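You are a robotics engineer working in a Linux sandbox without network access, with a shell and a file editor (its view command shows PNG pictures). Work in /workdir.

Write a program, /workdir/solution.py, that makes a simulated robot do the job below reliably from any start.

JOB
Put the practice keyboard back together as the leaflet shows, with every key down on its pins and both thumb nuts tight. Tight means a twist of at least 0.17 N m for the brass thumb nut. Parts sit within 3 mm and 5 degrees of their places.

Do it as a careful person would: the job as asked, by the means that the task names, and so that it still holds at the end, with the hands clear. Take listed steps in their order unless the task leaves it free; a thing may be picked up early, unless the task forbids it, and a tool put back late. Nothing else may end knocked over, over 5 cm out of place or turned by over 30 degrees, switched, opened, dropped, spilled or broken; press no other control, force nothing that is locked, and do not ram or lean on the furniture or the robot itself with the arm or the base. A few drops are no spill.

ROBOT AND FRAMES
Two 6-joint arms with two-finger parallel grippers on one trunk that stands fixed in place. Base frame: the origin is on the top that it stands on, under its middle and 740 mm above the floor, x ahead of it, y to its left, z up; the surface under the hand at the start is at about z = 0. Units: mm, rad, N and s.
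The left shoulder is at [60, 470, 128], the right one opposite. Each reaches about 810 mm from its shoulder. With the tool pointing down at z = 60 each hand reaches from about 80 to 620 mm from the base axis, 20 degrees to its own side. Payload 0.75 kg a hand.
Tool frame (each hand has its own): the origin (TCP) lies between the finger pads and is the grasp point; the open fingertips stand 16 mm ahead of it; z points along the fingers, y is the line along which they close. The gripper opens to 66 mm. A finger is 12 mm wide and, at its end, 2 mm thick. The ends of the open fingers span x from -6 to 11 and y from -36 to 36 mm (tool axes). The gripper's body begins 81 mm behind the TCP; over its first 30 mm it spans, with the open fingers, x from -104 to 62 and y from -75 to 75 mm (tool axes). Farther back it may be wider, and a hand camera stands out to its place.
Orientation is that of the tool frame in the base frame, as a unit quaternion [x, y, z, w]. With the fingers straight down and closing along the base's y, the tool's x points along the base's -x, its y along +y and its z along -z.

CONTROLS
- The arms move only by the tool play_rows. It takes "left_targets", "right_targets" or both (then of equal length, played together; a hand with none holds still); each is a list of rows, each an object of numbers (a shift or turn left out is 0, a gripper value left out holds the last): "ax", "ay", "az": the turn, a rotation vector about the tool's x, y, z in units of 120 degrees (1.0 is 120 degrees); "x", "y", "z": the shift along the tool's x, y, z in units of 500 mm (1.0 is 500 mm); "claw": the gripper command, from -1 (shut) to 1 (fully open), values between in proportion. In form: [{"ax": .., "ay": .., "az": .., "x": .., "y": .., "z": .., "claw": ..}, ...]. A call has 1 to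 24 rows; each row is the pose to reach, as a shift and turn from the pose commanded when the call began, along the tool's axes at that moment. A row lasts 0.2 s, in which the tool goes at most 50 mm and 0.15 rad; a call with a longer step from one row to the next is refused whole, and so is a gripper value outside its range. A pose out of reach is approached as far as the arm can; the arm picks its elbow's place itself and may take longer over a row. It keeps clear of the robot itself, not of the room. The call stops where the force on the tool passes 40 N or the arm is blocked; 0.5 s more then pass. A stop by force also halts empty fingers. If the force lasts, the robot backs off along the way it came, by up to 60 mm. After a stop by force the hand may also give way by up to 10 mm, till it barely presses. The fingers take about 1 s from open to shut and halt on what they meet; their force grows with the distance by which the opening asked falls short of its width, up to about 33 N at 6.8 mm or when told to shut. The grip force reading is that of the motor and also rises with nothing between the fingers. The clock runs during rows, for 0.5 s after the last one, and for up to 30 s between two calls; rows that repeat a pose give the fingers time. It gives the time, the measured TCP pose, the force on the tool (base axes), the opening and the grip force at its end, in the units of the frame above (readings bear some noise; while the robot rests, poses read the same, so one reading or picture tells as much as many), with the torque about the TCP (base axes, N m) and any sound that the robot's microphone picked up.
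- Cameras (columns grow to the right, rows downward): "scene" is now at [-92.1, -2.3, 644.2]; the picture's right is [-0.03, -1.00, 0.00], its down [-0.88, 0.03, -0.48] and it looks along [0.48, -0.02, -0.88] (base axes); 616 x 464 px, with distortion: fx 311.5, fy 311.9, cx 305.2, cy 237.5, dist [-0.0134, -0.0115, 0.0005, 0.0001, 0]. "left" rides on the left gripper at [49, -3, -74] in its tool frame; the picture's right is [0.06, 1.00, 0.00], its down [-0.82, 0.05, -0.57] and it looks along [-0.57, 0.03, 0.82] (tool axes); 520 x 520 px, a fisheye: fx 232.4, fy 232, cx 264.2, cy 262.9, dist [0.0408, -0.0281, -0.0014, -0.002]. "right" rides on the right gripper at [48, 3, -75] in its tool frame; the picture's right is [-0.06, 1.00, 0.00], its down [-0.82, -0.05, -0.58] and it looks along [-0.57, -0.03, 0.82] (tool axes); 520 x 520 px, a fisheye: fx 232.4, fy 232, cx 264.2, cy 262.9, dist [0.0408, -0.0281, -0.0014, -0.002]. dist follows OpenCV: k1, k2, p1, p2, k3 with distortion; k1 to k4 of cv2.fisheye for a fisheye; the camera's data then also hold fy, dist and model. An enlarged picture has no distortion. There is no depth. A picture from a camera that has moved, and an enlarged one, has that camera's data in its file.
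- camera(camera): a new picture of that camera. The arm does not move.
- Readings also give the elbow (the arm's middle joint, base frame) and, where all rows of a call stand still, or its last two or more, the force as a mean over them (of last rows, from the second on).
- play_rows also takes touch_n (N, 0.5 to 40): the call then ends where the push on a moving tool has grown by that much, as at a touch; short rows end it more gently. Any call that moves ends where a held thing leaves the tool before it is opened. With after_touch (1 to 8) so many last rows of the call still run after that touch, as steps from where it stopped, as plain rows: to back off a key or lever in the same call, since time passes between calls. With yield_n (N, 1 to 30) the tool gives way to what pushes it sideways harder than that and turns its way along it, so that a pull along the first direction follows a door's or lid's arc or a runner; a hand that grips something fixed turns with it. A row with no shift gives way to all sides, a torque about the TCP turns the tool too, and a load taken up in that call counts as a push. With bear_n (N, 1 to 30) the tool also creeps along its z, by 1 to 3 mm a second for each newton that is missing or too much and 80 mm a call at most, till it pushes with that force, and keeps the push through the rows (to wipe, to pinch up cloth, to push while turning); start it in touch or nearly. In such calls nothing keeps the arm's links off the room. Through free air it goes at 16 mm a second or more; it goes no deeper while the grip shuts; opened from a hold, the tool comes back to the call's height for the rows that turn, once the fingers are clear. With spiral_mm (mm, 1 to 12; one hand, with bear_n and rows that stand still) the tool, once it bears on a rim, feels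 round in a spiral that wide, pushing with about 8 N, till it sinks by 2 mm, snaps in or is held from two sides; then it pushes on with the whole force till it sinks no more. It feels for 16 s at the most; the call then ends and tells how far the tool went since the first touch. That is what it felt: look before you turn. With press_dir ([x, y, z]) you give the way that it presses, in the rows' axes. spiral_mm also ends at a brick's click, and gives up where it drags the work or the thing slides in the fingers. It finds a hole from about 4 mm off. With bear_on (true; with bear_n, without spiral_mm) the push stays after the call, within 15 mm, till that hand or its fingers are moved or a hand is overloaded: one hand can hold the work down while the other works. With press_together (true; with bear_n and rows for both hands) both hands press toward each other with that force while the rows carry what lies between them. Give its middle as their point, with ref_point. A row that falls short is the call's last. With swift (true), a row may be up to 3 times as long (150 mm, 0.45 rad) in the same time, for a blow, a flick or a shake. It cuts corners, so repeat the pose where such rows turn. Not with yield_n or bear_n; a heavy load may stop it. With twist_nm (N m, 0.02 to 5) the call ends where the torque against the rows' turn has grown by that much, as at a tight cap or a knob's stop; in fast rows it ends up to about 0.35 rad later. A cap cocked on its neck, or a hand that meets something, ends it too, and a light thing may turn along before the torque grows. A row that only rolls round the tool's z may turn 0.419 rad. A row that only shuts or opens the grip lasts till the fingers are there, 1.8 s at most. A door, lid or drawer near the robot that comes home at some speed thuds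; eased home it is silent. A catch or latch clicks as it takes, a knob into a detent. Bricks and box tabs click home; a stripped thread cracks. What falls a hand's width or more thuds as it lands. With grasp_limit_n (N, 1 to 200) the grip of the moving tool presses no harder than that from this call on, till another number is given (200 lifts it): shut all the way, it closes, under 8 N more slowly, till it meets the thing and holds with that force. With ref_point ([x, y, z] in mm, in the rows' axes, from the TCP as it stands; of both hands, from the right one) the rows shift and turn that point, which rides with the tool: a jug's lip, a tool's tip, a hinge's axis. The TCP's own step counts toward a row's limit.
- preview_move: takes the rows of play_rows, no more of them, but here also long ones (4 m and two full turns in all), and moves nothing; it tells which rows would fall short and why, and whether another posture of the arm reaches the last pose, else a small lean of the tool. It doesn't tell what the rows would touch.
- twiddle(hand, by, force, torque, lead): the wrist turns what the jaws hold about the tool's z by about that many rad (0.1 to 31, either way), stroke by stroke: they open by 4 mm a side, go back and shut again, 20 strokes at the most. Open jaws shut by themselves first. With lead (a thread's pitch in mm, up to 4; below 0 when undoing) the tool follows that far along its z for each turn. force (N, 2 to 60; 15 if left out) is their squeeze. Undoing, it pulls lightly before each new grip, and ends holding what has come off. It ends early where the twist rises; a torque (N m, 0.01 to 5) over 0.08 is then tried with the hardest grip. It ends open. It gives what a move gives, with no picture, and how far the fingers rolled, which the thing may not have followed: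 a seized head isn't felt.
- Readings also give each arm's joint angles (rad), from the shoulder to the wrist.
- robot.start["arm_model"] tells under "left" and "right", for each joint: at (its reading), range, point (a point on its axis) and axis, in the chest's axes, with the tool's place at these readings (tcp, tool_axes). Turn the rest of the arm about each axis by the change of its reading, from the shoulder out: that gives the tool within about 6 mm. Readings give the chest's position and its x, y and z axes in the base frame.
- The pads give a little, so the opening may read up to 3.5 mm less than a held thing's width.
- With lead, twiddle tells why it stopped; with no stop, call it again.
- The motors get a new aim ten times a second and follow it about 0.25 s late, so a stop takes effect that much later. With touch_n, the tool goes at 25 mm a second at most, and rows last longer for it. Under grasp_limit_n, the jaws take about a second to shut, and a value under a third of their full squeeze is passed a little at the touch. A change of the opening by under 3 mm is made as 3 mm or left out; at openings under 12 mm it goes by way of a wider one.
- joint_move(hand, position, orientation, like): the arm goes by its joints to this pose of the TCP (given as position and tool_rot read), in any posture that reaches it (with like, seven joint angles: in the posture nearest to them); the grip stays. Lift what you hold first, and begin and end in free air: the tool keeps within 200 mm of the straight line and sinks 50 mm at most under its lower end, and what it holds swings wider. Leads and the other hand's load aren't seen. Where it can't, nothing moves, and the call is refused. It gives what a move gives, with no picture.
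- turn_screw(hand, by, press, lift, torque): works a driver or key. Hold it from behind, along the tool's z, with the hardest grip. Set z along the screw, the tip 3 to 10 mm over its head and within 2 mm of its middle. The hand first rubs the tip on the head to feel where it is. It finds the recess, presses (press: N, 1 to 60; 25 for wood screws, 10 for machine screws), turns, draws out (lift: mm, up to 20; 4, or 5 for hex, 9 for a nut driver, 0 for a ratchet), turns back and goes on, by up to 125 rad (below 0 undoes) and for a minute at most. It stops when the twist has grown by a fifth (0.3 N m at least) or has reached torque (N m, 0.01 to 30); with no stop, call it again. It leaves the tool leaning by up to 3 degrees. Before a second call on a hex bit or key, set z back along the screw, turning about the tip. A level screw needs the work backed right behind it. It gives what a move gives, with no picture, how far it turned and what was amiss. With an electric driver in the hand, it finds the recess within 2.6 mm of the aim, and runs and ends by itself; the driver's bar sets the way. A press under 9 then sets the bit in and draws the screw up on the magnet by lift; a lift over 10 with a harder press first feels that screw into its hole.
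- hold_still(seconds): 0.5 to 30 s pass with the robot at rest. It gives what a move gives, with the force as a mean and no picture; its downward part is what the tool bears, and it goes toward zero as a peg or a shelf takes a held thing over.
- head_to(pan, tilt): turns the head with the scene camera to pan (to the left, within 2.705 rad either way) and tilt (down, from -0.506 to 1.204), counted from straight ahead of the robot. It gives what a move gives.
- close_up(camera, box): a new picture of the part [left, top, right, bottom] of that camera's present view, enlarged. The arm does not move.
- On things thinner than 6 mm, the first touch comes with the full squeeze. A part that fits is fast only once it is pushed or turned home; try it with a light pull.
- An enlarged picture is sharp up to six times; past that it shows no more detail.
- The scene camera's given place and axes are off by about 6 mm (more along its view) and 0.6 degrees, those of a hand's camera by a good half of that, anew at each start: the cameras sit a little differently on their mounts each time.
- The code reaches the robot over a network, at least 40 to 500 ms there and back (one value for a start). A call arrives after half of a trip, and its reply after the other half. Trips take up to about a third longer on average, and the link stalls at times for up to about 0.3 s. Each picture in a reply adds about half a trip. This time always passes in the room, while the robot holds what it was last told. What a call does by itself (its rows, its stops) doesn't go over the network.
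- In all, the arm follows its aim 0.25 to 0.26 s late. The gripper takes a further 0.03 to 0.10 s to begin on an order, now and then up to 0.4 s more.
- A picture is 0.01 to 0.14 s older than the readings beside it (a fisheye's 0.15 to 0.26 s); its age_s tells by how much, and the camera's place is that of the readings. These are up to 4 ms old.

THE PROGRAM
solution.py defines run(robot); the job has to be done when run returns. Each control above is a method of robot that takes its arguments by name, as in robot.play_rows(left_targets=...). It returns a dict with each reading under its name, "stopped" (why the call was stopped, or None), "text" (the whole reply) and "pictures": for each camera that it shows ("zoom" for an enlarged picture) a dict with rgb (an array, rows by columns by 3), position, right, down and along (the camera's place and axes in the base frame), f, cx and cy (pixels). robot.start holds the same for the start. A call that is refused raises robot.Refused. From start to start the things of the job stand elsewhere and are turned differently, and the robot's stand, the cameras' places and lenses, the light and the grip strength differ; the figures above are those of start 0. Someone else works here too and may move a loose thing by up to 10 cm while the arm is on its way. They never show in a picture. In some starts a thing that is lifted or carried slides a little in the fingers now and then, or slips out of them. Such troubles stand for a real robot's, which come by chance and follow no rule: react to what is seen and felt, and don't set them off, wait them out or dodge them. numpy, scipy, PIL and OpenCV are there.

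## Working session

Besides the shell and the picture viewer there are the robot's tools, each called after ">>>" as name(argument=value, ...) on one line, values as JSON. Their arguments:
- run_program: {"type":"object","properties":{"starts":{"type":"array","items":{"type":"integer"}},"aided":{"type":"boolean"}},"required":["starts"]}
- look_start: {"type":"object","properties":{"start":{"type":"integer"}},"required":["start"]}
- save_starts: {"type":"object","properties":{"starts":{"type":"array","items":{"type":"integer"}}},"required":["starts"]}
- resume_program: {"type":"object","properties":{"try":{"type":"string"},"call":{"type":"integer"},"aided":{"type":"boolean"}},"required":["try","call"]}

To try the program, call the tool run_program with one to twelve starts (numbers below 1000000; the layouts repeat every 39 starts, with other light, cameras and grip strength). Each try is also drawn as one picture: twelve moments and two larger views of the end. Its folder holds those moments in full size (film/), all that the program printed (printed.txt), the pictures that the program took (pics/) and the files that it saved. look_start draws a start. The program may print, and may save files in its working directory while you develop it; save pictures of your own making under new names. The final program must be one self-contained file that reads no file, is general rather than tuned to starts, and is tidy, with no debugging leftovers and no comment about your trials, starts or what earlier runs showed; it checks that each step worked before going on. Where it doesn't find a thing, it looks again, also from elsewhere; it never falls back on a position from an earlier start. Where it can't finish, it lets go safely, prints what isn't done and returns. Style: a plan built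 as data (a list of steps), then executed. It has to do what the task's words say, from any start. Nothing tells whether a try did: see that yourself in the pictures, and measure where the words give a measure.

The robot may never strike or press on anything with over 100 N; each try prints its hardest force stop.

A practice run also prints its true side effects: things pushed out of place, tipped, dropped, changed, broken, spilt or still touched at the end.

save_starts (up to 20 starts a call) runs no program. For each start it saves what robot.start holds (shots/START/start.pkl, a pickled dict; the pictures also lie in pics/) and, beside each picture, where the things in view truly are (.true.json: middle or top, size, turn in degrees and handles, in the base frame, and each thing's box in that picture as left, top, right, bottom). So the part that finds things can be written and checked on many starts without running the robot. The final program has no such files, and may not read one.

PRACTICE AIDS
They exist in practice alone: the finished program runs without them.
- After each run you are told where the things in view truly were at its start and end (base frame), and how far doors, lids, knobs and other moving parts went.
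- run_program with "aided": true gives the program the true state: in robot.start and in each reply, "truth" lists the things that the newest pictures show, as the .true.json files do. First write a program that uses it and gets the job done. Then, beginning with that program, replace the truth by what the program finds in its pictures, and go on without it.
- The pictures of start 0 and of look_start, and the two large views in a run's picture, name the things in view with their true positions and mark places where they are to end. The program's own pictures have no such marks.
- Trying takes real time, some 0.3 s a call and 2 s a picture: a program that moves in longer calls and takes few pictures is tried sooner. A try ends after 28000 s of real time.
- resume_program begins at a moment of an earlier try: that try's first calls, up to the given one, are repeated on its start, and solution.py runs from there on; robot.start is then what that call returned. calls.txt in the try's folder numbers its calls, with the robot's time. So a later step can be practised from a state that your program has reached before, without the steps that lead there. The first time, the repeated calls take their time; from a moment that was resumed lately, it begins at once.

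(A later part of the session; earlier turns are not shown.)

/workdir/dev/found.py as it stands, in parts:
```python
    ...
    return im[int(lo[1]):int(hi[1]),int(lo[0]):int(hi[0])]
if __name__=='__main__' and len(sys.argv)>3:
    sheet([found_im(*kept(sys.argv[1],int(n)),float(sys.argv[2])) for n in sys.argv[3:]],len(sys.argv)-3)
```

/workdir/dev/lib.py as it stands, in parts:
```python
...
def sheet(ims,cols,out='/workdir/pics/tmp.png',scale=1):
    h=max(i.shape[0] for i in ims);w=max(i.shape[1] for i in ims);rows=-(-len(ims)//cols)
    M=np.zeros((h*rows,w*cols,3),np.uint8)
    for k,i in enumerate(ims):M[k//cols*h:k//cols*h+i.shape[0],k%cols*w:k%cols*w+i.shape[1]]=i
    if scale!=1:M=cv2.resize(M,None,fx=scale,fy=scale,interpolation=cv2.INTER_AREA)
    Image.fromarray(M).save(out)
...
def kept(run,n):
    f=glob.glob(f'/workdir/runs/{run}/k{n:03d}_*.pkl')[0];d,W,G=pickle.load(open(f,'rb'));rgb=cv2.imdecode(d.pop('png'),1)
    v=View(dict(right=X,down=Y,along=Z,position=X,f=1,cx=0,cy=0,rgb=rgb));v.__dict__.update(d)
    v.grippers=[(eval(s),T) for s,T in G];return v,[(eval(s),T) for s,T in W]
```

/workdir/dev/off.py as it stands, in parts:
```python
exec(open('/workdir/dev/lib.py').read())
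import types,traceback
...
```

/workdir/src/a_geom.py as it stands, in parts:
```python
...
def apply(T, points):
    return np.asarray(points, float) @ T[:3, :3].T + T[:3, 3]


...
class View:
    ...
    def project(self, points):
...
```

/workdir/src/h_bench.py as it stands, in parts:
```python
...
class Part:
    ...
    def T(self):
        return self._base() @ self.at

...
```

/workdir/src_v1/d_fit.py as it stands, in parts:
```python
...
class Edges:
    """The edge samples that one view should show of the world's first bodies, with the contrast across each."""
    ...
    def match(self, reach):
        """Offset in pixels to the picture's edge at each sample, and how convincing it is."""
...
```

>>> run_program(starts=[35,1,0,17], aided=true)

```text
start 35: the program ran to its end; ended at 935 s after 521 calls; force stops 0; side effects: none; picture: runs/028_start35/film.png
truly, at the start (base frame, mm): red-dot piano key middle [431.0, 242.0, 22.0], turned 180.0 degrees; orange-dot piano key middle [485.0, -282.0, 22.0], turned 0.0 degrees; yellow-dot piano key middle [327.0, -282.0, 22.0], turned 0.0 degrees; green-dot piano key middle [480.0, 242.0, 22.0], turned 180.0 degrees; teal-dot piano key middle [336.0, 242.0, 22.0], turned 180.0 degrees; blue-dot piano key middle [379.0, -282.0, 22.0], turned 0.0 degrees; purple-dot piano key middle [392.0, 242.0, 22.0], turned 180.0 degrees; pink-dot piano key middle [433.0, -282.0, 22.0], turned 0.0 degrees; black piano key middle [290.0, 217.0, 24.0], turned 180.0 degrees; black piano key middle [247.0, 217.0, 24.0], turned 180.0 degrees; black piano key middle [204.0, 217.0, 24.0], turned 180.0 degrees; black piano key middle [282.0, -257.0, 24.0], turned 0.0 degrees; black piano key middle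 [237.0, -257.0, 24.0], turned 0.0 degrees; cheek block middle [425.0, 388.0, 25.0], turned -90.0 degrees; cheek block middle [425.0, -428.0, 25.0], turned -90.0 degrees; front slat middle [97.0, -78.0, 13.0], turned -89.0 degrees
truly, at the end (base frame, mm): red-dot piano key middle [431.0, 242.0, 22.0], turned 180.0 degrees; orange-dot piano key middle [485.0, -282.0, 22.0], turned 0.0 degrees; yellow-dot piano key middle [327.0, -282.0, 22.0], turned 0.0 degrees; green-dot piano key middle [480.0, 242.0, 22.0], turned 180.0 degrees; teal-dot piano key middle [336.0, 242.0, 22.0], turned 180.0 degrees; blue-dot piano key middle [379.0, -282.0, 22.0], turned 0.0 degrees; purple-dot piano key middle [392.0, 242.0, 22.0], turned 180.0 degrees; pink-dot piano key middle [433.0, -282.0, 22.0], turned 0.0 degrees; black piano key middle [290.0, 217.0, 24.0], turned 180.0 degrees; black piano key middle [247.0, 217.0, 24.0], turned 180.0 degrees; black piano key middle [204.0, 217.0, 24.0], turned 180.0 degrees; black piano key middle [282.0, -257.0, 24.0], turned 0.0 degrees; black piano key middle [237.0, -257.0, 24.0], turned 0.0 degrees; cheek block middle [425.0, 388.0, 25.0], turned -90.0 degrees; cheek block middle [425.0, -428.0, 25.0], turned -90.0 degrees; front slat middle [97.0, -78.0, 13.0], turned -89.0 degrees
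seating the right thumb nut: the thumb nut stuck on the way down
seating the right thumb nut: the thumb nut stuck on the way down
seating the right thumb nut: the thumb nut is not made out in the hand
seating the right thumb nut: the thumb nut is not made out in the hand
The keyboard is together and both thumb nuts are tight.

start 1: the program ran to its end; ended at 936 s after 557 calls; force stops 0; side effects: none; picture: runs/028_start1/film.png
truly, at the start (base frame, mm): red-dot piano key middle [431.0, 342.0, 22.0], turned 180.0 degrees; orange-dot piano key middle [485.0, -182.0, 22.0], turned 0.0 degrees; yellow-dot piano key middle [327.0, -182.0, 22.0], turned 0.0 degrees; green-dot piano key middle [480.0, 342.0, 22.0], turned 180.0 degrees; teal-dot piano key middle [336.0, 342.0, 22.0], turned -180.0 degrees; blue-dot piano key middle [379.0, -182.0, 22.0], turned 0.0 degrees; purple-dot piano key middle [392.0, 342.0, 22.0], turned -180.0 degrees; pink-dot piano key middle [433.0, -182.0, 22.0], turned 0.0 degrees; black piano key middle [290.0, 317.0, 24.0], turned -180.0 degrees; black piano key middle [247.0, 317.0, 24.0], turned 180.0 degrees; black piano key middle [204.0, 317.0, 24.0], turned 180.0 degrees; black piano key middle [282.0, -157.0, 24.0], turned 0.0 degrees; black piano key middle [237.0, -157.0, 24.0], turned 0.0 degrees; cheek block middle [516.0, 539.0, 11.0], turned -115.0 degrees; cheek block middle [425.0, -328.0, 25.0], turned -90.0 degrees; front slat middle [185.0, 80.0, 21.0], turned -90.0 degrees
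truly, at the end (base frame, mm): red-dot piano key middle [431.0, 342.0, 22.0], turned -180.0 degrees; orange-dot piano key middle [485.0, -182.0, 22.0], turned 0.0 degrees; yellow-dot piano key middle [327.0, -182.0, 22.0], turned 0.0 degrees; green-dot piano key middle [480.0, 342.0, 22.0], turned -180.0 degrees; teal-dot piano key middle [336.0, 342.0, 22.0], turned -180.0 degrees; blue-dot piano key middle [379.0, -182.0, 22.0], turned 0.0 degrees; purple-dot piano key middle [392.0, 342.0, 22.0], turned -180.0 degrees; pink-dot piano key middle [433.0, -182.0, 22.0], turned 0.0 degrees; black piano key middle [290.0, 317.0, 24.0], turned -180.0 degrees; black piano key middle [247.0, 317.0, 24.0], turned -180.0 degrees; black piano key middle [204.0, 317.0, 24.0], turned -180.0 degrees; black piano key middle [282.0, -157.0, 24.0], turned 0.0 degrees; black piano key middle [237.0, -157.0, 24.0], turned 0.0 degrees; cheek block middle [516.0, 539.0, 11.0], turned -115.0 degrees; cheek block middle [425.0, -328.0, 25.0], turned -90.0 degrees; front slat middle [185.0, 80.0, 21.0], turned -90.0 degrees
seating the right thumb nut: the thumb nut is not made out in the hand
seating the right thumb nut: the thumb nut is not made out in the hand
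seating the right thumb nut: a pose is out of the reach of the right arm
seating the right thumb nut: the thumb nut is not made out in the hand
seating the right thumb nut: a pose is out of the reach of the right arm
tightening the right thumb nut: the right thumb nut is not made out on its stud
The keyboard is together and both thumb nuts are tight.

start 0: the program ran to its end; ended at 769 s after 386 calls; force stops 0; side effects: none; picture: runs/028_start0/film.png
truly, at the start (base frame, mm): red-dot piano key middle [431.0, 192.0, 22.0], turned -180.0 degrees; orange-dot piano key middle [543.0, -408.0, 9.0], turned -92.0 degrees; yellow-dot piano key middle [327.0, -332.0, 22.0], turned 0.0 degrees; green-dot piano key middle [480.0, 192.0, 22.0], turned 180.0 degrees; teal-dot piano key middle [336.0, 192.0, 22.0], turned -180.0 degrees; blue-dot piano key middle [379.0, -332.0, 22.0], turned 0.0 degrees; purple-dot piano key middle [392.0, 192.0, 22.0], turned -180.0 degrees; pink-dot piano key middle [433.0, -332.0, 22.0], turned 0.0 degrees; black piano key middle [290.0, 167.0, 24.0], turned -180.0 degrees; black piano key middle [247.0, 167.0, 24.0], turned 180.0 degrees; black piano key middle [204.0, 167.0, 24.0], turned 180.0 degrees; black piano key middle [282.0, -307.0, 24.0], turned 0.0 degrees; black piano key middle [237.0, -307.0, 24.0], turned 0.0 degrees; cheek block middle [533.0, 255.0, 17.0], turned 177.0 degrees; cheek block middle [425.0, -478.0, 25.0], turned -90.0 degrees; front slat middle [185.0, -70.0, 21.0], turned -90.0 degrees
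truly, at the end (base frame, mm): red-dot piano key middle [431.0, 192.0, 22.0], turned 180.0 degrees; orange-dot piano key middle [543.0, -408.0, 9.0], turned -92.0 degrees; yellow-dot piano key middle [327.0, -332.0, 22.0], turned 0.0 degrees; green-dot piano key middle [480.0, 192.0, 22.0], turned 180.0 degrees; teal-dot piano key middle [336.0, 192.0, 22.0], turned 180.0 degrees; blue-dot piano key middle [379.0, -332.0, 22.0], turned 0.0 degrees; purple-dot piano key middle [392.0, 192.0, 22.0], turned 180.0 degrees; pink-dot piano key middle [433.0, -332.0, 22.0], turned 0.0 degrees; black piano key middle [290.0, 167.0, 24.0], turned 180.0 degrees; black piano key middle [247.0, 167.0, 24.0], turned 180.0 degrees; black piano key middle [204.0, 167.0, 24.0], turned 180.0 degrees; black piano key middle [282.0, -307.0, 24.0], turned 0.0 degrees; black piano key middle [237.0, -307.0, 24.0], turned 0.0 degrees; cheek block middle [533.0, 255.0, 17.0], turned 177.0 degrees; cheek block middle [425.0, -478.0, 25.0], turned -90.0 degrees; front slat middle [185.0, -70.0, 21.0], turned -90.0 degrees
The keyboard is together and both thumb nuts are tight.

start 17: the program ran to its end; ended at 659 s after 356 calls; force stops 0; side effects: none; picture: runs/028_start17/film.png
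truly, at the start (base frame, mm): red-dot piano key middle [431.0, 292.0, 22.0], turned 180.0 degrees; orange-dot piano key middle [485.0, -232.0, 22.0], turned 0.0 degrees; yellow-dot piano key middle [327.0, -232.0, 22.0], turned 0.0 degrees; green-dot piano key middle [480.0, 292.0, 22.0], turned 180.0 degrees; teal-dot piano key middle [336.0, 292.0, 22.0], turned 180.0 degrees; blue-dot piano key middle [525.0, -355.0, 14.0], turned 1.0 degrees; purple-dot piano key middle [392.0, 292.0, 22.0], turned 180.0 degrees; pink-dot piano key middle [433.0, -232.0, 22.0], turned 0.0 degrees; black piano key middle [290.0, 267.0, 24.0], turned 180.0 degrees; black piano key middle [247.0, 267.0, 24.0], turned 180.0 degrees; black piano key middle [148.0, 255.0, 21.0], turned 154.0 degrees; black piano key middle [282.0, -207.0, 24.0], turned 0.0 degrees; black piano key middle [237.0, -207.0, 24.0], turned 0.0 degrees; cheek block middle [464.0, 448.0, 25.0], turned -68.0 degrees; cheek block middle [425.0, -378.0, 25.0], turned -90.0 degrees; front slat middle [185.0, 30.0, 21.0], turned -90.0 degrees
truly, at the end (base frame, mm): red-dot piano key middle [431.0, 292.0, 22.0], turned 180.0 degrees; orange-dot piano key middle [485.0, -232.0, 22.0], turned 0.0 degrees; yellow-dot piano key middle [327.0, -232.0, 22.0], turned 0.0 degrees; green-dot piano key middle [480.0, 292.0, 22.0], turned 180.0 degrees; teal-dot piano key middle [336.0, 292.0, 22.0], turned 180.0 degrees; blue-dot piano key middle [525.0, -355.0, 14.0], turned 1.0 degrees; purple-dot piano key middle [392.0, 292.0, 22.0], turned 180.0 degrees; pink-dot piano key middle [433.0, -232.0, 22.0], turned 0.0 degrees; black piano key middle [290.0, 267.0, 24.0], turned 180.0 degrees; black piano key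 middle [247.0, 267.0, 24.0], turned 180.0 degrees; black piano key middle [148.0, 255.0, 21.0], turned 154.0 degrees; black piano key middle [282.0, -207.0, 24.0], turned 0.0 degrees; black piano key middle [237.0, -207.0, 24.0], turned 0.0 degrees; cheek block middle [464.0, 448.0, 25.0], turned -68.0 degrees; cheek block middle [425.0, -378.0, 25.0], turned -90.0 degrees; front slat middle [185.0, 30.0, 21.0], turned -90.0 degrees
tightening the right thumb nut: the right thumb nut is not made out on its stud
The keyboard is together and both thumb nuts are tight.
```

```bash
cd /workdir && W=150 ./lg 028_start35 'glide\|travel\|  frame \|grip \|calib\|learn\|found [wbc]' | cut -c1-190 | head -230
```

```text
0 == finding the frame and the parts t 0.0 call 0
16 frame [395.75 -20.8 0. ] 0.44941750967448746 0.5369673881184407 0.7009173111472005
188 found front slat 0.56 [ 92. -82. 12.] [ 0.01 -0.01 1. ]
191 found red rail 0.80 [217. -22. 14.] [-0. -0.05 1. ]
196 found thumb nut 0.50 [ 306. -428. 16.] [-0. -0. 1.]
206 found thumb nut 0.42 [326. 400. 16.] [0. 0. 1.] [k001] [k002] [k003] [k004] [k005] [k006] [k007] [k008] [k009] [k010] [k011] [k012] [k013] [k014] [k015] [k016] [k017] [k018] [k019]
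321 == looking for parts that were not seen t 148.0 call 54
321 == seating the red rail t 148.0 call 54
321 route red rail 1.9 [('right', array([0., 0., 5.]), array([-0.3, 0. , -1. ]), 0)]
326 sight red rail 0.62 143 [-0.15 0.56 0.22 0.05 0.03 0.1 ] [k020]
331 sight red rail 0.58 178 [ 0.04 0.36 -0.3 0.06 0.11 -0.02] [k021]
345 sight red rail 0.36 159 [-0.06 0.74 0.72 0.38 -0.06 0.49] [k022]
345 sight red rail 0.49 157 [-0. 0.53 0.92 0.36 -0.68 0.49] [k023]
345 route red rail 0.0 [('right', array([-1., 0., 4.]), array([-0.3, 0. , -1. ]), 0)]
355 sight red rail 0.54 389 [ 0.04 1.67 0.94 -0.2 0.09 0.01] [k024] [k025]
355 seen [-2.37 3.83 43.92 -4.24 3.82 44.13]
357 at 37.5 [-1.09 -0.99 32.16 -2.48 -1. 31.16]
359 at 31.5 [-1.12 -1.06 31.66 -0.92 -1.07 30.7 ]
361 sight red rail 0.56 382 [ 0.05 0.2 0.33 -0.08 -0.16 -0.01] [k026] [k027]
361 seen [-0.73 -1.14 31.27 -0.48 -1.14 30.51]
363 at 28.5 [ 0.31 -0.62 25.04 0.52 -0.62 23.71]
365 at 26.5 [ 0.01 -0.81 27.32 0.28 -0.81 26.81]
367 at 35.5 [-0.09 -0.83 39.67 1.82 -0.84 39.63]
368 at 31.5 [ 0.75 -0.42 33.31 1.8 -0.43 32.46]
370 at 28.5 [ 0.88 0.39 31.28 0.89 0.39 31.36]
371 at 26.5 [ 0.67 0.17 28.18 0.4 0.17 28.16]
374 at 20.0 [ 0.79 0.72 20.33 -0.85 0.71 21.28]
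377 sight red rail 0.65 386 [-0.06 -0.28 -0.38 0.2 0.28 -0.14] [k028] [k029]
377 seen [ 0.3 0.7 20.23 -0.89 0.69 21.61]
382 at 12.6 [ 1.13 -0.52 13.12 0.83 -0.52 13.11]
384 at 4.1 [-0.12 -0.57 3.66 -0.58 -0.57 4.28]
386 at 0.0 [-0.25 -0.83 -0.73 -0.25 -0.83 -0.34]
390 sight red rail 0.59 348 [ 0.28 -0.28 0.75 -0.08 -2.32 -0.04] [k030] [k031]
390 seen [ 0.14 -1.09 0.43 0.4 -1.09 0.36]
398 sight red rail 0.60 385 [-0.34 -0.7 0.65 0.04 -1.13 -0.08] [k032] [k033]
398 SEATED red rail 0.60 [-0.37 -0.69 0.6 -0.1 -0.69 0.72]
398 == seating the left thumb nut t 206.6 call 94
399 route left thumb nut 0.0 [('left', array([0., 0., 6.]), array([ 0., 0., -1.]), 0)]
409 sight thumb nut 0.41 46 [ 0.51 4.01 -0.49 -0.12 -0.09 0. ] [k034]
414 sight thumb nut 0.46 54 [ 0.61 -1.27 -1.04 0.07 -0.06 0. ] [k035]
427 sight thumb nut 0.27 67 [-2.08 -1.78 -2.16 -0.04 0.25 -0. ] [k036]
427 sight thumb nut 0.28 61 [-2.51 -1.99 -2.91 -0.06 2.76 0. ] [k037]
428 sight thumb nut 0.18 63 [-7.04 -1.22 5.79 -0.34 0.22 -0. ] [k038]
428 sight thumb nut 0.27 64 [ 4.96 2.12 -3.69 -0.02 0.52 -0. ] [k039]
428 sight thumb nut 0.41 59 [-2.77 -2.13 -2.17 0.02 1.21 0.02] [k040]
428 route left thumb nut 0.0 [('left', array([-3., -0., 7.]), array([ 0.2, 0. , -1. ]), 0)]
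439 sight thumb nut 0.36 90 [-1.88 -0.4 0.1 0.09 -0.45 0. ] [k041] [k042]
439 sight thumb nut 0.55 85 [ -1.63 -0.45 2.64 0.07 -11.18 0.01] [k043] [k044]
439 seen [-1.33 0.83 36.15]
442 at 19.7 [ 0.47 1.88 19.64]
443 at 13.7 [ 0.24 -1.22 13.91]
446 sight thumb nut 0.67 107 [ 0.13 -0.03 -0.24 0.19 -0.05 0. ] [k045] [k046]
446 seen [ 0.47 -0.85 12.87]
448 at 10.7 [-1.99 1.51 5.85]
450 at 8.7 [-0.69 0.23 5.19]
453 at 17.7 [-0.03 0.31 18.2 ]
455 at 13.7 [ 0.09 0.23 13.08]
457 at 10.7 [-0.89 1.08 7.81]
458 at 8.7 [0.14 0.1 8.99]
461 at 2.2 [ 0.28 -0.01 4.29]
466 at 2.8 [ 0.1 0.69 -0.82]
470 sight thumb nut 0.71 108 [-0.09 0.11 0.67 -0.24 -0.52 -0. ] [k047] [k048]
470 seen [ 0.52 0.66 -1.42]
474 sight thumb nut 0.71 109 [-0.06 -0.07 0.16 -0.42 -0.28 -0.01] [k049] [k050]
474 seen [ 0.46 0.51 -1.12]
482 sight thumb nut 0.75 109 [ 0.45 0.4 -0.8 -0.03 -0.05 -0. ] [k051] [k052]
482 SEATED left thumb nut 0.75 [ 0.45 0.39 -0.8 ]
482 == seating the right thumb nut t 268.2 call 133
482 route right thumb nut 0.0 [('right', array([0., 0., 6.]), array([ 0., 0., -1.]), 0)]
490 sight thumb nut 0.76 46 [-1.52 -1.25 -0.47 -0.01 0.03 0. ] [k053]
495 sight thumb nut 0.57 62 [ 0.08 0.21 -0.68 0.16 0.07 0. ] [k054]
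507 sight thumb nut 0.59 66 [-0.02 0.51 -0.26 0.29 0.05 0. ] [k055]
507 route right thumb nut 0.0 [('right', array([0., 0., 6.]), array([ 0., 0., -1.]), 0)]
518 sight thumb nut 0.54 79 [ 0.04 -0.43 -0.77 -0.44 -0.02 -0.01] [k056] [k057]
518 seen [ 1.75 0.56 34.59]
520 at 19.7 [-1.74 1.43 18.06]
522 at 13.7 [ 0.37 -0.32 11.63]
524 sight thumb nut 0.58 79 [ 0. -0.14 -0.22 -0.11 -0. 0. ] [k058] [k059]
524 seen [ 0.14 -0.57 11.38]
525 at 10.7 [ 0.11 -1.31 11.51]
527 at 8.7 [0.92 0.27 9.13]
529 at 17.7 [-0.31 -0.34 16.95]
530 at 13.7 [-0.37 -0.46 12.84]
532 at 10.7 [ 1.81 0.57 12.06]
533 at 8.7 [-0.18 1.15 9.95]
535 at 17.7 [-0.75 0.24 17.57]
537 at 13.7 [ 1.75 0.88 16.61]
538 at 10.7 [-0.34 0.61 9.55]
540 at 8.7 [-0.03 -0.13 8.5 ]
542 at 2.2 [0.61 0.49 3.1 ]
545 sight thumb nut 0.61 82 [0.05 0.09 0.23 0.05 0.08 0. ] [k060] [k061]
545 seen [0.62 0.63 3.53]
550 at 0.0 [0.87 0.92 3.6 ]
555 at 0.0 [0.39 0.37 3.65]
559 at 0.0 [0.22 0.46 3.6 ]
563 at 0.0 [0.15 0.34 3.44]
568 at 0.0 [0.31 0.16 3.55]
573 at 0.0 [0.44 0.24 3.45]
578 at 0.0 [0.4 0.16 3.69]
582 at 0.0 [0.39 0.09 3.49]
586 at 17.7 [ 0.29 -1.02 17.96]
586 TROUBLE seating the right thumb nut Trouble('the thumb nut stuck on the way down') 
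602 sight white key C 0.87 228 [ 0.02 0.01 -0.02 -0.02 -0.17 -0.05] [k062]
602 sight white key D 0.87 229 [ 0.01 0.02 -0.02 -0.05 -0.14 -0.05] [k063]
602 sight white key E 0.87 246 [-0.05 0.08 0.08 -0.05 -0.09 -0.04] [k064]
602 sight white key F 0.85 218 [ 0.06 0.04 -0.08 -0.04 -0.19 -0.06] [k065]
602 sight white key G 0.87 248 [-0.02 0.02 0.01 -0.03 -0.18 -0.04] [k066]
602 sight white key A 0.86 243 [-0.05 0.05 0.07 -0.08 -0.09 -0.06] [k067]
602 sight white key B 0.86 236 [-0.03 -0.01 0.04 -0.05 -0.18 -0.04] [k068]
602 sight white key top C 0.90 238 [-0. 0.04 0.01 -0.05 -0.16 -0.05] [k069]
602 sight black key 0.85 248 [-0. 0.02 -0.01 -0.01 -0.09 -0.02] [k070]
603 sight black key 0.81 247 [-0.02 -0. 0.02 0. 0.09 0.02] [k071]
603 sight black key 0.88 237 [ 0.01 0.01 -0.04 -0.08 -0.11 -0.06] [k072]
603 sight black key 0.86 252 [ 0.01 0.05 -0.05 -0.14 -0. -0.08] [k073]
603 sight black key 0.80 250 [-0.02 0.04 0.04 0.08 -0.15 0.04] [k074]
603 sight cheek 0.86 115 [ 0.2 -0.17 -0.21 -0.13 0.07 0.01] [k075]
603 sight cheek 0.86 103 [ 0.14 0.14 -0.2 0.08 0.15 -0.03] [k076]
603 sight front slat 0.71 195 [ 0.03 -0.05 -0.09 0.04 -0.02 0.01] [k077] [k078]
609 sight thumb nut 0.69 68 [-0.03 -0.18 0.4 0.07 -0.34 0. ] [k079]
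609 == seating the right thumb nut t 348.6 call 189
609 route right thumb nut 0.0 [('right', array([1., 0., 6.]), array([ 0., 0., -1.]), 0)]
616 sight thumb nut 0.52 81 [ 0.07 -0.2 -0.5 -0.14 0.07 -0. ] [k080] [k081]
616 seen [ 1.13 1.83 33.34]
619 at 19.7 [ 0.76 0.59 20.74]
621 at 13.7 [ 0.44 -0.11 13.77]
623 sight thumb nut 0.59 78 [ 0.05 0.08 0.07 -0.02 -0.08 0. ] [k082] [k083]
623 seen [ 0.65 0.24 14.66]
625 at 10.7 [-0.06 -0.43 10.9 ]
626 at 8.7 [-0.31 -0.34 9.07]
629 at 2.2 [-0.06 -0.4 3.47]
633 sight thumb nut 0.61 80 [ 0.03 -0.08 -0.03 0.08 -0.11 0. ] [k084] [k085]
633 seen [-0.16 -0.25 3.31]
638 at 0.0 [ 0.01 -0.04 3.29]
643 at 0.0 [ 0.01 -0.03 3.3 ]
647 at 0.0 [-0.06 -0.01 3.1 ]
652 at 0.0 [ 0.03 -0.06 3.24]
656 at 0.0 [0.07 0.06 3.08]
661 at 0.0 [0.1 0.01 3.03]
666 at 0.0 [-0.13 -0.2 3.16]
670 at 0.0 [-0. -0.14 3.21]
674 at 17.7 [-0.66 -0.47 16.09]
674 TROUBLE seating the right thumb nut Trouble('the thumb nut stuck on the way down') 
689 sight white key C 0.87 228 [ 0.02 0.01 -0.01 -0.03 -0.12 -0.03] [k086]
690 sight white key D 0.87 229 [ 0.04 -0. -0.02 -0.02 -0.09 -0.02] [k087]
690 sight white key E 0.87 246 [-0.04 0.05 0.08 0.02 -0.05 0.01] [k088]
690 sight white key F 0.85 218 [ 0.08 0.06 -0.07 -0.03 -0.12 -0.03] [k089]
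690 sight white key G 0.87 246 [ 0.01 0.02 0.01 -0.04 -0.09 -0.03] [k090]
690 sight white key A 0.86 242 [-0.03 0.04 0.05 0.04 -0.04 0.02] [k091]
690 sight white key B 0.86 237 [-0.01 -0.01 0.05 -0.1 -0.09 -0.06] [k092]
690 sight white key top C 0.90 239 [ 0.02 0.03 0. -0.01 -0.07 -0. ] [k093]
690 sight black key 0.85 249 [ 0.02 0.01 -0.01 0. -0.06 -0.01] [k094]
690 sight black key 0.82 247 [ 0.02 0.08 0. -0.04 0.02 -0.02] [k095]
690 sight black key 0.88 237 [ 0.02 0.02 -0.03 -0.07 -0.1 -0.02] [k096]
690 sight black key 0.86 253 [ 0.02 0.03 -0.02 -0.03 -0.02 -0.01] [k097]
691 sight black key 0.79 251 [-0. 0.01 0.02 0. -0.14 -0. ] [k098]
691 sight cheek 0.87 111 [ 0.19 -0.1 -0.21 -0. 0.04 0.01] [k099]
691 sight cheek 0.86 102 [ 0.16 0.1 -0.18 -0.01 0.03 0.01] [k100]
691 sight front slat 0.71 196 [ 0.02 -0.01 -0.08 0.02 0. 0. ] [k101] [k102]
717 == seating the right thumb nut t 417.4 call 230
717 route right thumb nut 0.0 [('right', array([0., 0., 6.]), array([ 0., 0., -1.]), 0)]
720 sight thumb nut 0.79 44 [-0.2 -2.49 -0.73 0.08 -0.08 -0. ] [k103]
725 sight thumb nut 0.78 58 [ 0.49 -0.02 -0.93 -0.1 -0.13 -0. ] [k104]
739 sight thumb nut 0.66 63 [-0.3 -0.24 -0.52 0.19 -0.14 0. ] [k105]
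739 route right thumb nut 0.0 [('right', array([-0., 0., 6.]), array([ 0., 0., -1.]), 0)]
748 sight thumb nut 0.42 78 [ 0.24 -0.03 1.42 -0.41 0.31 -0. ] [k106] [k107]
748 seen [ 0.3 -0.72 36.16]
751 at 19.7 [ 0.12 1.44 21.65]
753 at 13.7 [-0.53 0.7 13.89]
755 sight thumb nut 0.35 66 [-0.38 0.09 -0.96 -0.38 0.01 -0. ] [k108] [k109]
755 sight thumb nut 0.34 69 [-0.58 0.16 -1.33 -0.58 1.21 0. ] [k110] [k111]
755 sight thumb nut 0.22 70 [-7.58 -0.93 -3.29 -0.05 -0.82 0. ] [k112] [k113]
755 sight thumb nut 0.25 75 [ 4.78 0.48 1.77 0.06 1.17 -0. ] [k114] [k115]
755 sight thumb nut 0.31 69 [ 1.24 -0.56 -0.67 -0.35 0.97 -0.07] [k116] [k117]
756 sight thumb nut 0.21 70 [ 1.53 -0.55 -7.94 -0.17 1.4 -0.03] [k118] [k119]
756 sight thumb nut 0.31 72 [ 5.67 0.27 3.69 -0.12 0.78 -0.02] [k120] [k121]
756 sight thumb nut 0.37 75 [ 0.25 0.09 0.92 0.22 -4.36 -0.04] [k122] [k123]
756 sight thumb nut 0.21 61 [ -0.98 0.57 -10.73 -0.31 -3.12 0.05] [k124] [k125]
756 sight thumb nut 0.22 74 [ 4.37 0.34 0.02 0.12 -0.68 -0.02] [k126] [k127]
756 sight thumb nut 0.33 61 [-0.16 -0.4 -2.62 -0.26 1. -0.12] [k128] [k129]
756 sight thumb nut 0.21 73 [-0.76 0.14 -9.63 -0.37 -2.85 -0.2 ] [k130] [k131]
756 sight thumb nut 0.31 73 [ 6.15 0.6 4.16 -0.34 7.05 -0.12] [k132] [k133]
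756 sight thumb nut 0.32 55 [-1.49 -0.16 1.16 -0.08 -0.84 0.04] [k134] [k135]
757 sight thumb nut 0.16 55 [-1.66 0.65 -7.35 -0.07 0.73 0.03] [k136] [k137]
757 sight thumb nut 0.20 70 [-1.19 0.01 1.86 0.29 0.08 -0.13] [k138] [k139]
757 sight thumb nut 0.36 42 [-2.52 1.09 1.49 -0.09 -3.22 -0.11] [k140] [k141]
757 sight thumb nut 0.25 66 [-5.08 0.21 -4.88 -0.1 -3.44 -0.12] [k142] [k143]
757 sight thumb nut 0.34 65 [ 4.92 -0.12 -1.49 0.55 2.92 0.51] [k144] [k145]
757 sight thumb nut 0.22 53 [ 0.37 -0.45 -1.22 0.08 -0.42 -0.08] [k146] [k147]
757 sight thumb nut 0.22 58 [-2.58 -0.18 -6.49 0.04 -0.27 -0.04] [k148] [k149]
757 sight thumb nut 0.34 54 [ 4.06 -0.07 0.02 -0.05 -0.12 0.05] [k150] [k151]
757 TROUBLE seating the right thumb nut Trouble('the thumb nut is not made out in the hand') 
782 sight white key C 0.87 228 [-0.01 -0.01 0. -0. -0.05 -0. ] [k152]
782 sight white key D 0.87 229 [ 0.02 -0. -0.02 -0.02 -0.05 -0.03] [k153]
782 sight white key E 0.87 246 [-0.06 0.02 0.08 0.01 0. 0.01] [k154]
782 sight white key F 0.85 219 [ 0.05 0.03 -0.06 0.01 -0.06 -0.01] [k155]
782 sight white key G 0.87 245 [-0.01 -0.01 0.02 -0.04 -0.08 -0.04] [k156]
782 sight white key A 0.86 242 [-0.03 0.03 0.06 0.02 -0.05 0.01] [k157]
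783 sight white key B 0.86 236 [-0.03 -0.03 0.06 -0.04 -0.08 -0.04] [k158]
783 sight white key top C 0.90 239 [-0.01 0.01 0.01 -0. -0.03 -0.01] [k159]
783 sight black key 0.85 249 [ 0. -0. -0.01 0.01 -0.03 0.01] [k160]
783 sight black key 0.82 248 [-0.01 0. 0. -0.01 0.06 0.01] [k161]
783 sight black key 0.88 236 [ 0.01 0.01 -0.02 -0.04 -0.06 -0.02] [k162]
783 sight black key 0.86 253 [-0. 0.01 -0.01 -0.02 0.02 -0.02] [k163]
783 sight black key 0.79 251 [-0. 0.02 0.01 -0.09 -0.06 -0.06] [k164]
783 sight cheek 0.87 108 [ 0.15 -0.11 -0.21 0.06 0. 0.02] [k165]
783 sight cheek 0.87 100 [ 0.09 0.03 -0.17 -0.21 -0.04 0.02] [k166]
783 sight front slat 0.71 196 [ 0.02 -0.01 -0.07 -0. 0.01 -0. ] [k167] [k168]
790 sight thumb nut 0.77 61 [-0.22 0.17 0.1 0.24 -0.2 0. ] [k169]
790 == seating the right thumb nut t 461.6 call 263
790 route right thumb nut 0.0 [('right', array([-1., 0., 5.]), array([ 0., 0., -1.]), 0)]
802 sight thumb nut 0.40 77 [-0.34 0.21 -0.33 -0.77 0.39 -0. ] [k170] [k171]
802 sight thumb nut 0.40 77 [-0.38 0.22 -0.34 -0.95 1.54 0.01] [k172] [k173]
802 seen [-2.05 -1.53 33.35]
805 at 19.7 [-1.26 1.3 18.79]
806 at 13.7 [-0.97 0.88 13.06]
809 sight thumb nut 0.46 67 [-0.16 -0.2 -0.81 -0.03 -0.01 -0. ] [k174] [k175]
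809 seen [-1.26 0.82 12.23]
811 at 10.7 [ 0.51 1.13 12.29]
813 at 8.7 [-0.33 -1.09 7.32]
815 at 17.7 [-0.83 -1.68 13.83]
817 at 13.7 [-0.37 0.42 13.33]
818 at 10.7 [-0.02 0.14 11.07]
820 at 8.7 [-0.51 -0.47 7.5 ]
822 at 17.7 [-0.36 -0.53 15.58]
824 at 13.7 [ 0.43 -0.81 12.31]
826 at 10.7 [ 0.08 0.48 11.32]
827 at 8.7 [-0.37 0. 8.93]
830 at 2.2 [-0.31 0.2 4.15]
834 sight thumb nut 0.51 73 [-0.01 0. 0.17 -0.04 -0.41 0. ] [k176] [k177]
```

```bash
cd /workdir && cat > dev/nutpics.py <<'E'
exec(open('/workdir/dev/lib.py').read())
def crop(run,n,size=240,gain=1.5,raw=False,span=27):
    v,W=kept(run,n);c=apply(W[0][1],W[0][0].middle);p=v.project(c);r=span*v.f[0]/np.linalg.norm(c-v.T[:3,3]);s=size/(2*r)
    M=np.array([[s,0,size/2-s*p[0]],[0,s,size/2-s*p[1]]]);im=np.clip(cv2.warpAffine(v.rgb,M,(size,size),flags=cv2.INTER_CUBIC).astype(float)*gain,0,255).astype(np.uint8)
    if not raw:
        e=Edges(v,W+v.grippers,1,limit=700)
        if len(e):
            off,bel=e.match(2);noise=np.hypot(.45,.12/e.scale);f=bel*np.exp(-.5*(off/(2*noise))**2)
            for q,g in zip(e.pixels,f): cv2.circle(im,tuple(np.rint(M@np.r_[q,1]).astype(int).tolist()),1,(0,255,0) if g>.5 else (255,255,0) if g>.25 else (255,0,0),-1)
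    cv2.putText(im,str(n),(2,12),0,.45,(0,255,255),1);return im
if __name__=='__main__' and len(sys.argv)>2:
    items=[];run=None
    for a in sys.argv[1:]:
        if '_' in a: run=a
        else: items.append((run,int(a)))
    ims=[];
    for k in range(0,len(items),6):
        row=items[k:k+6];pad=[np.zeros((240,240,3),np.uint8)]*(6-len(row))
        ims+=[crop(*i,raw=True) for i in row]+pad+[crop(*i) for i in row]+pad
    sheet(ims,6)
E
python dev/nutpics.py 028_start35 34 35 40 45 46 51 53 54 55 60 61 108
```

```text
(no output)
```

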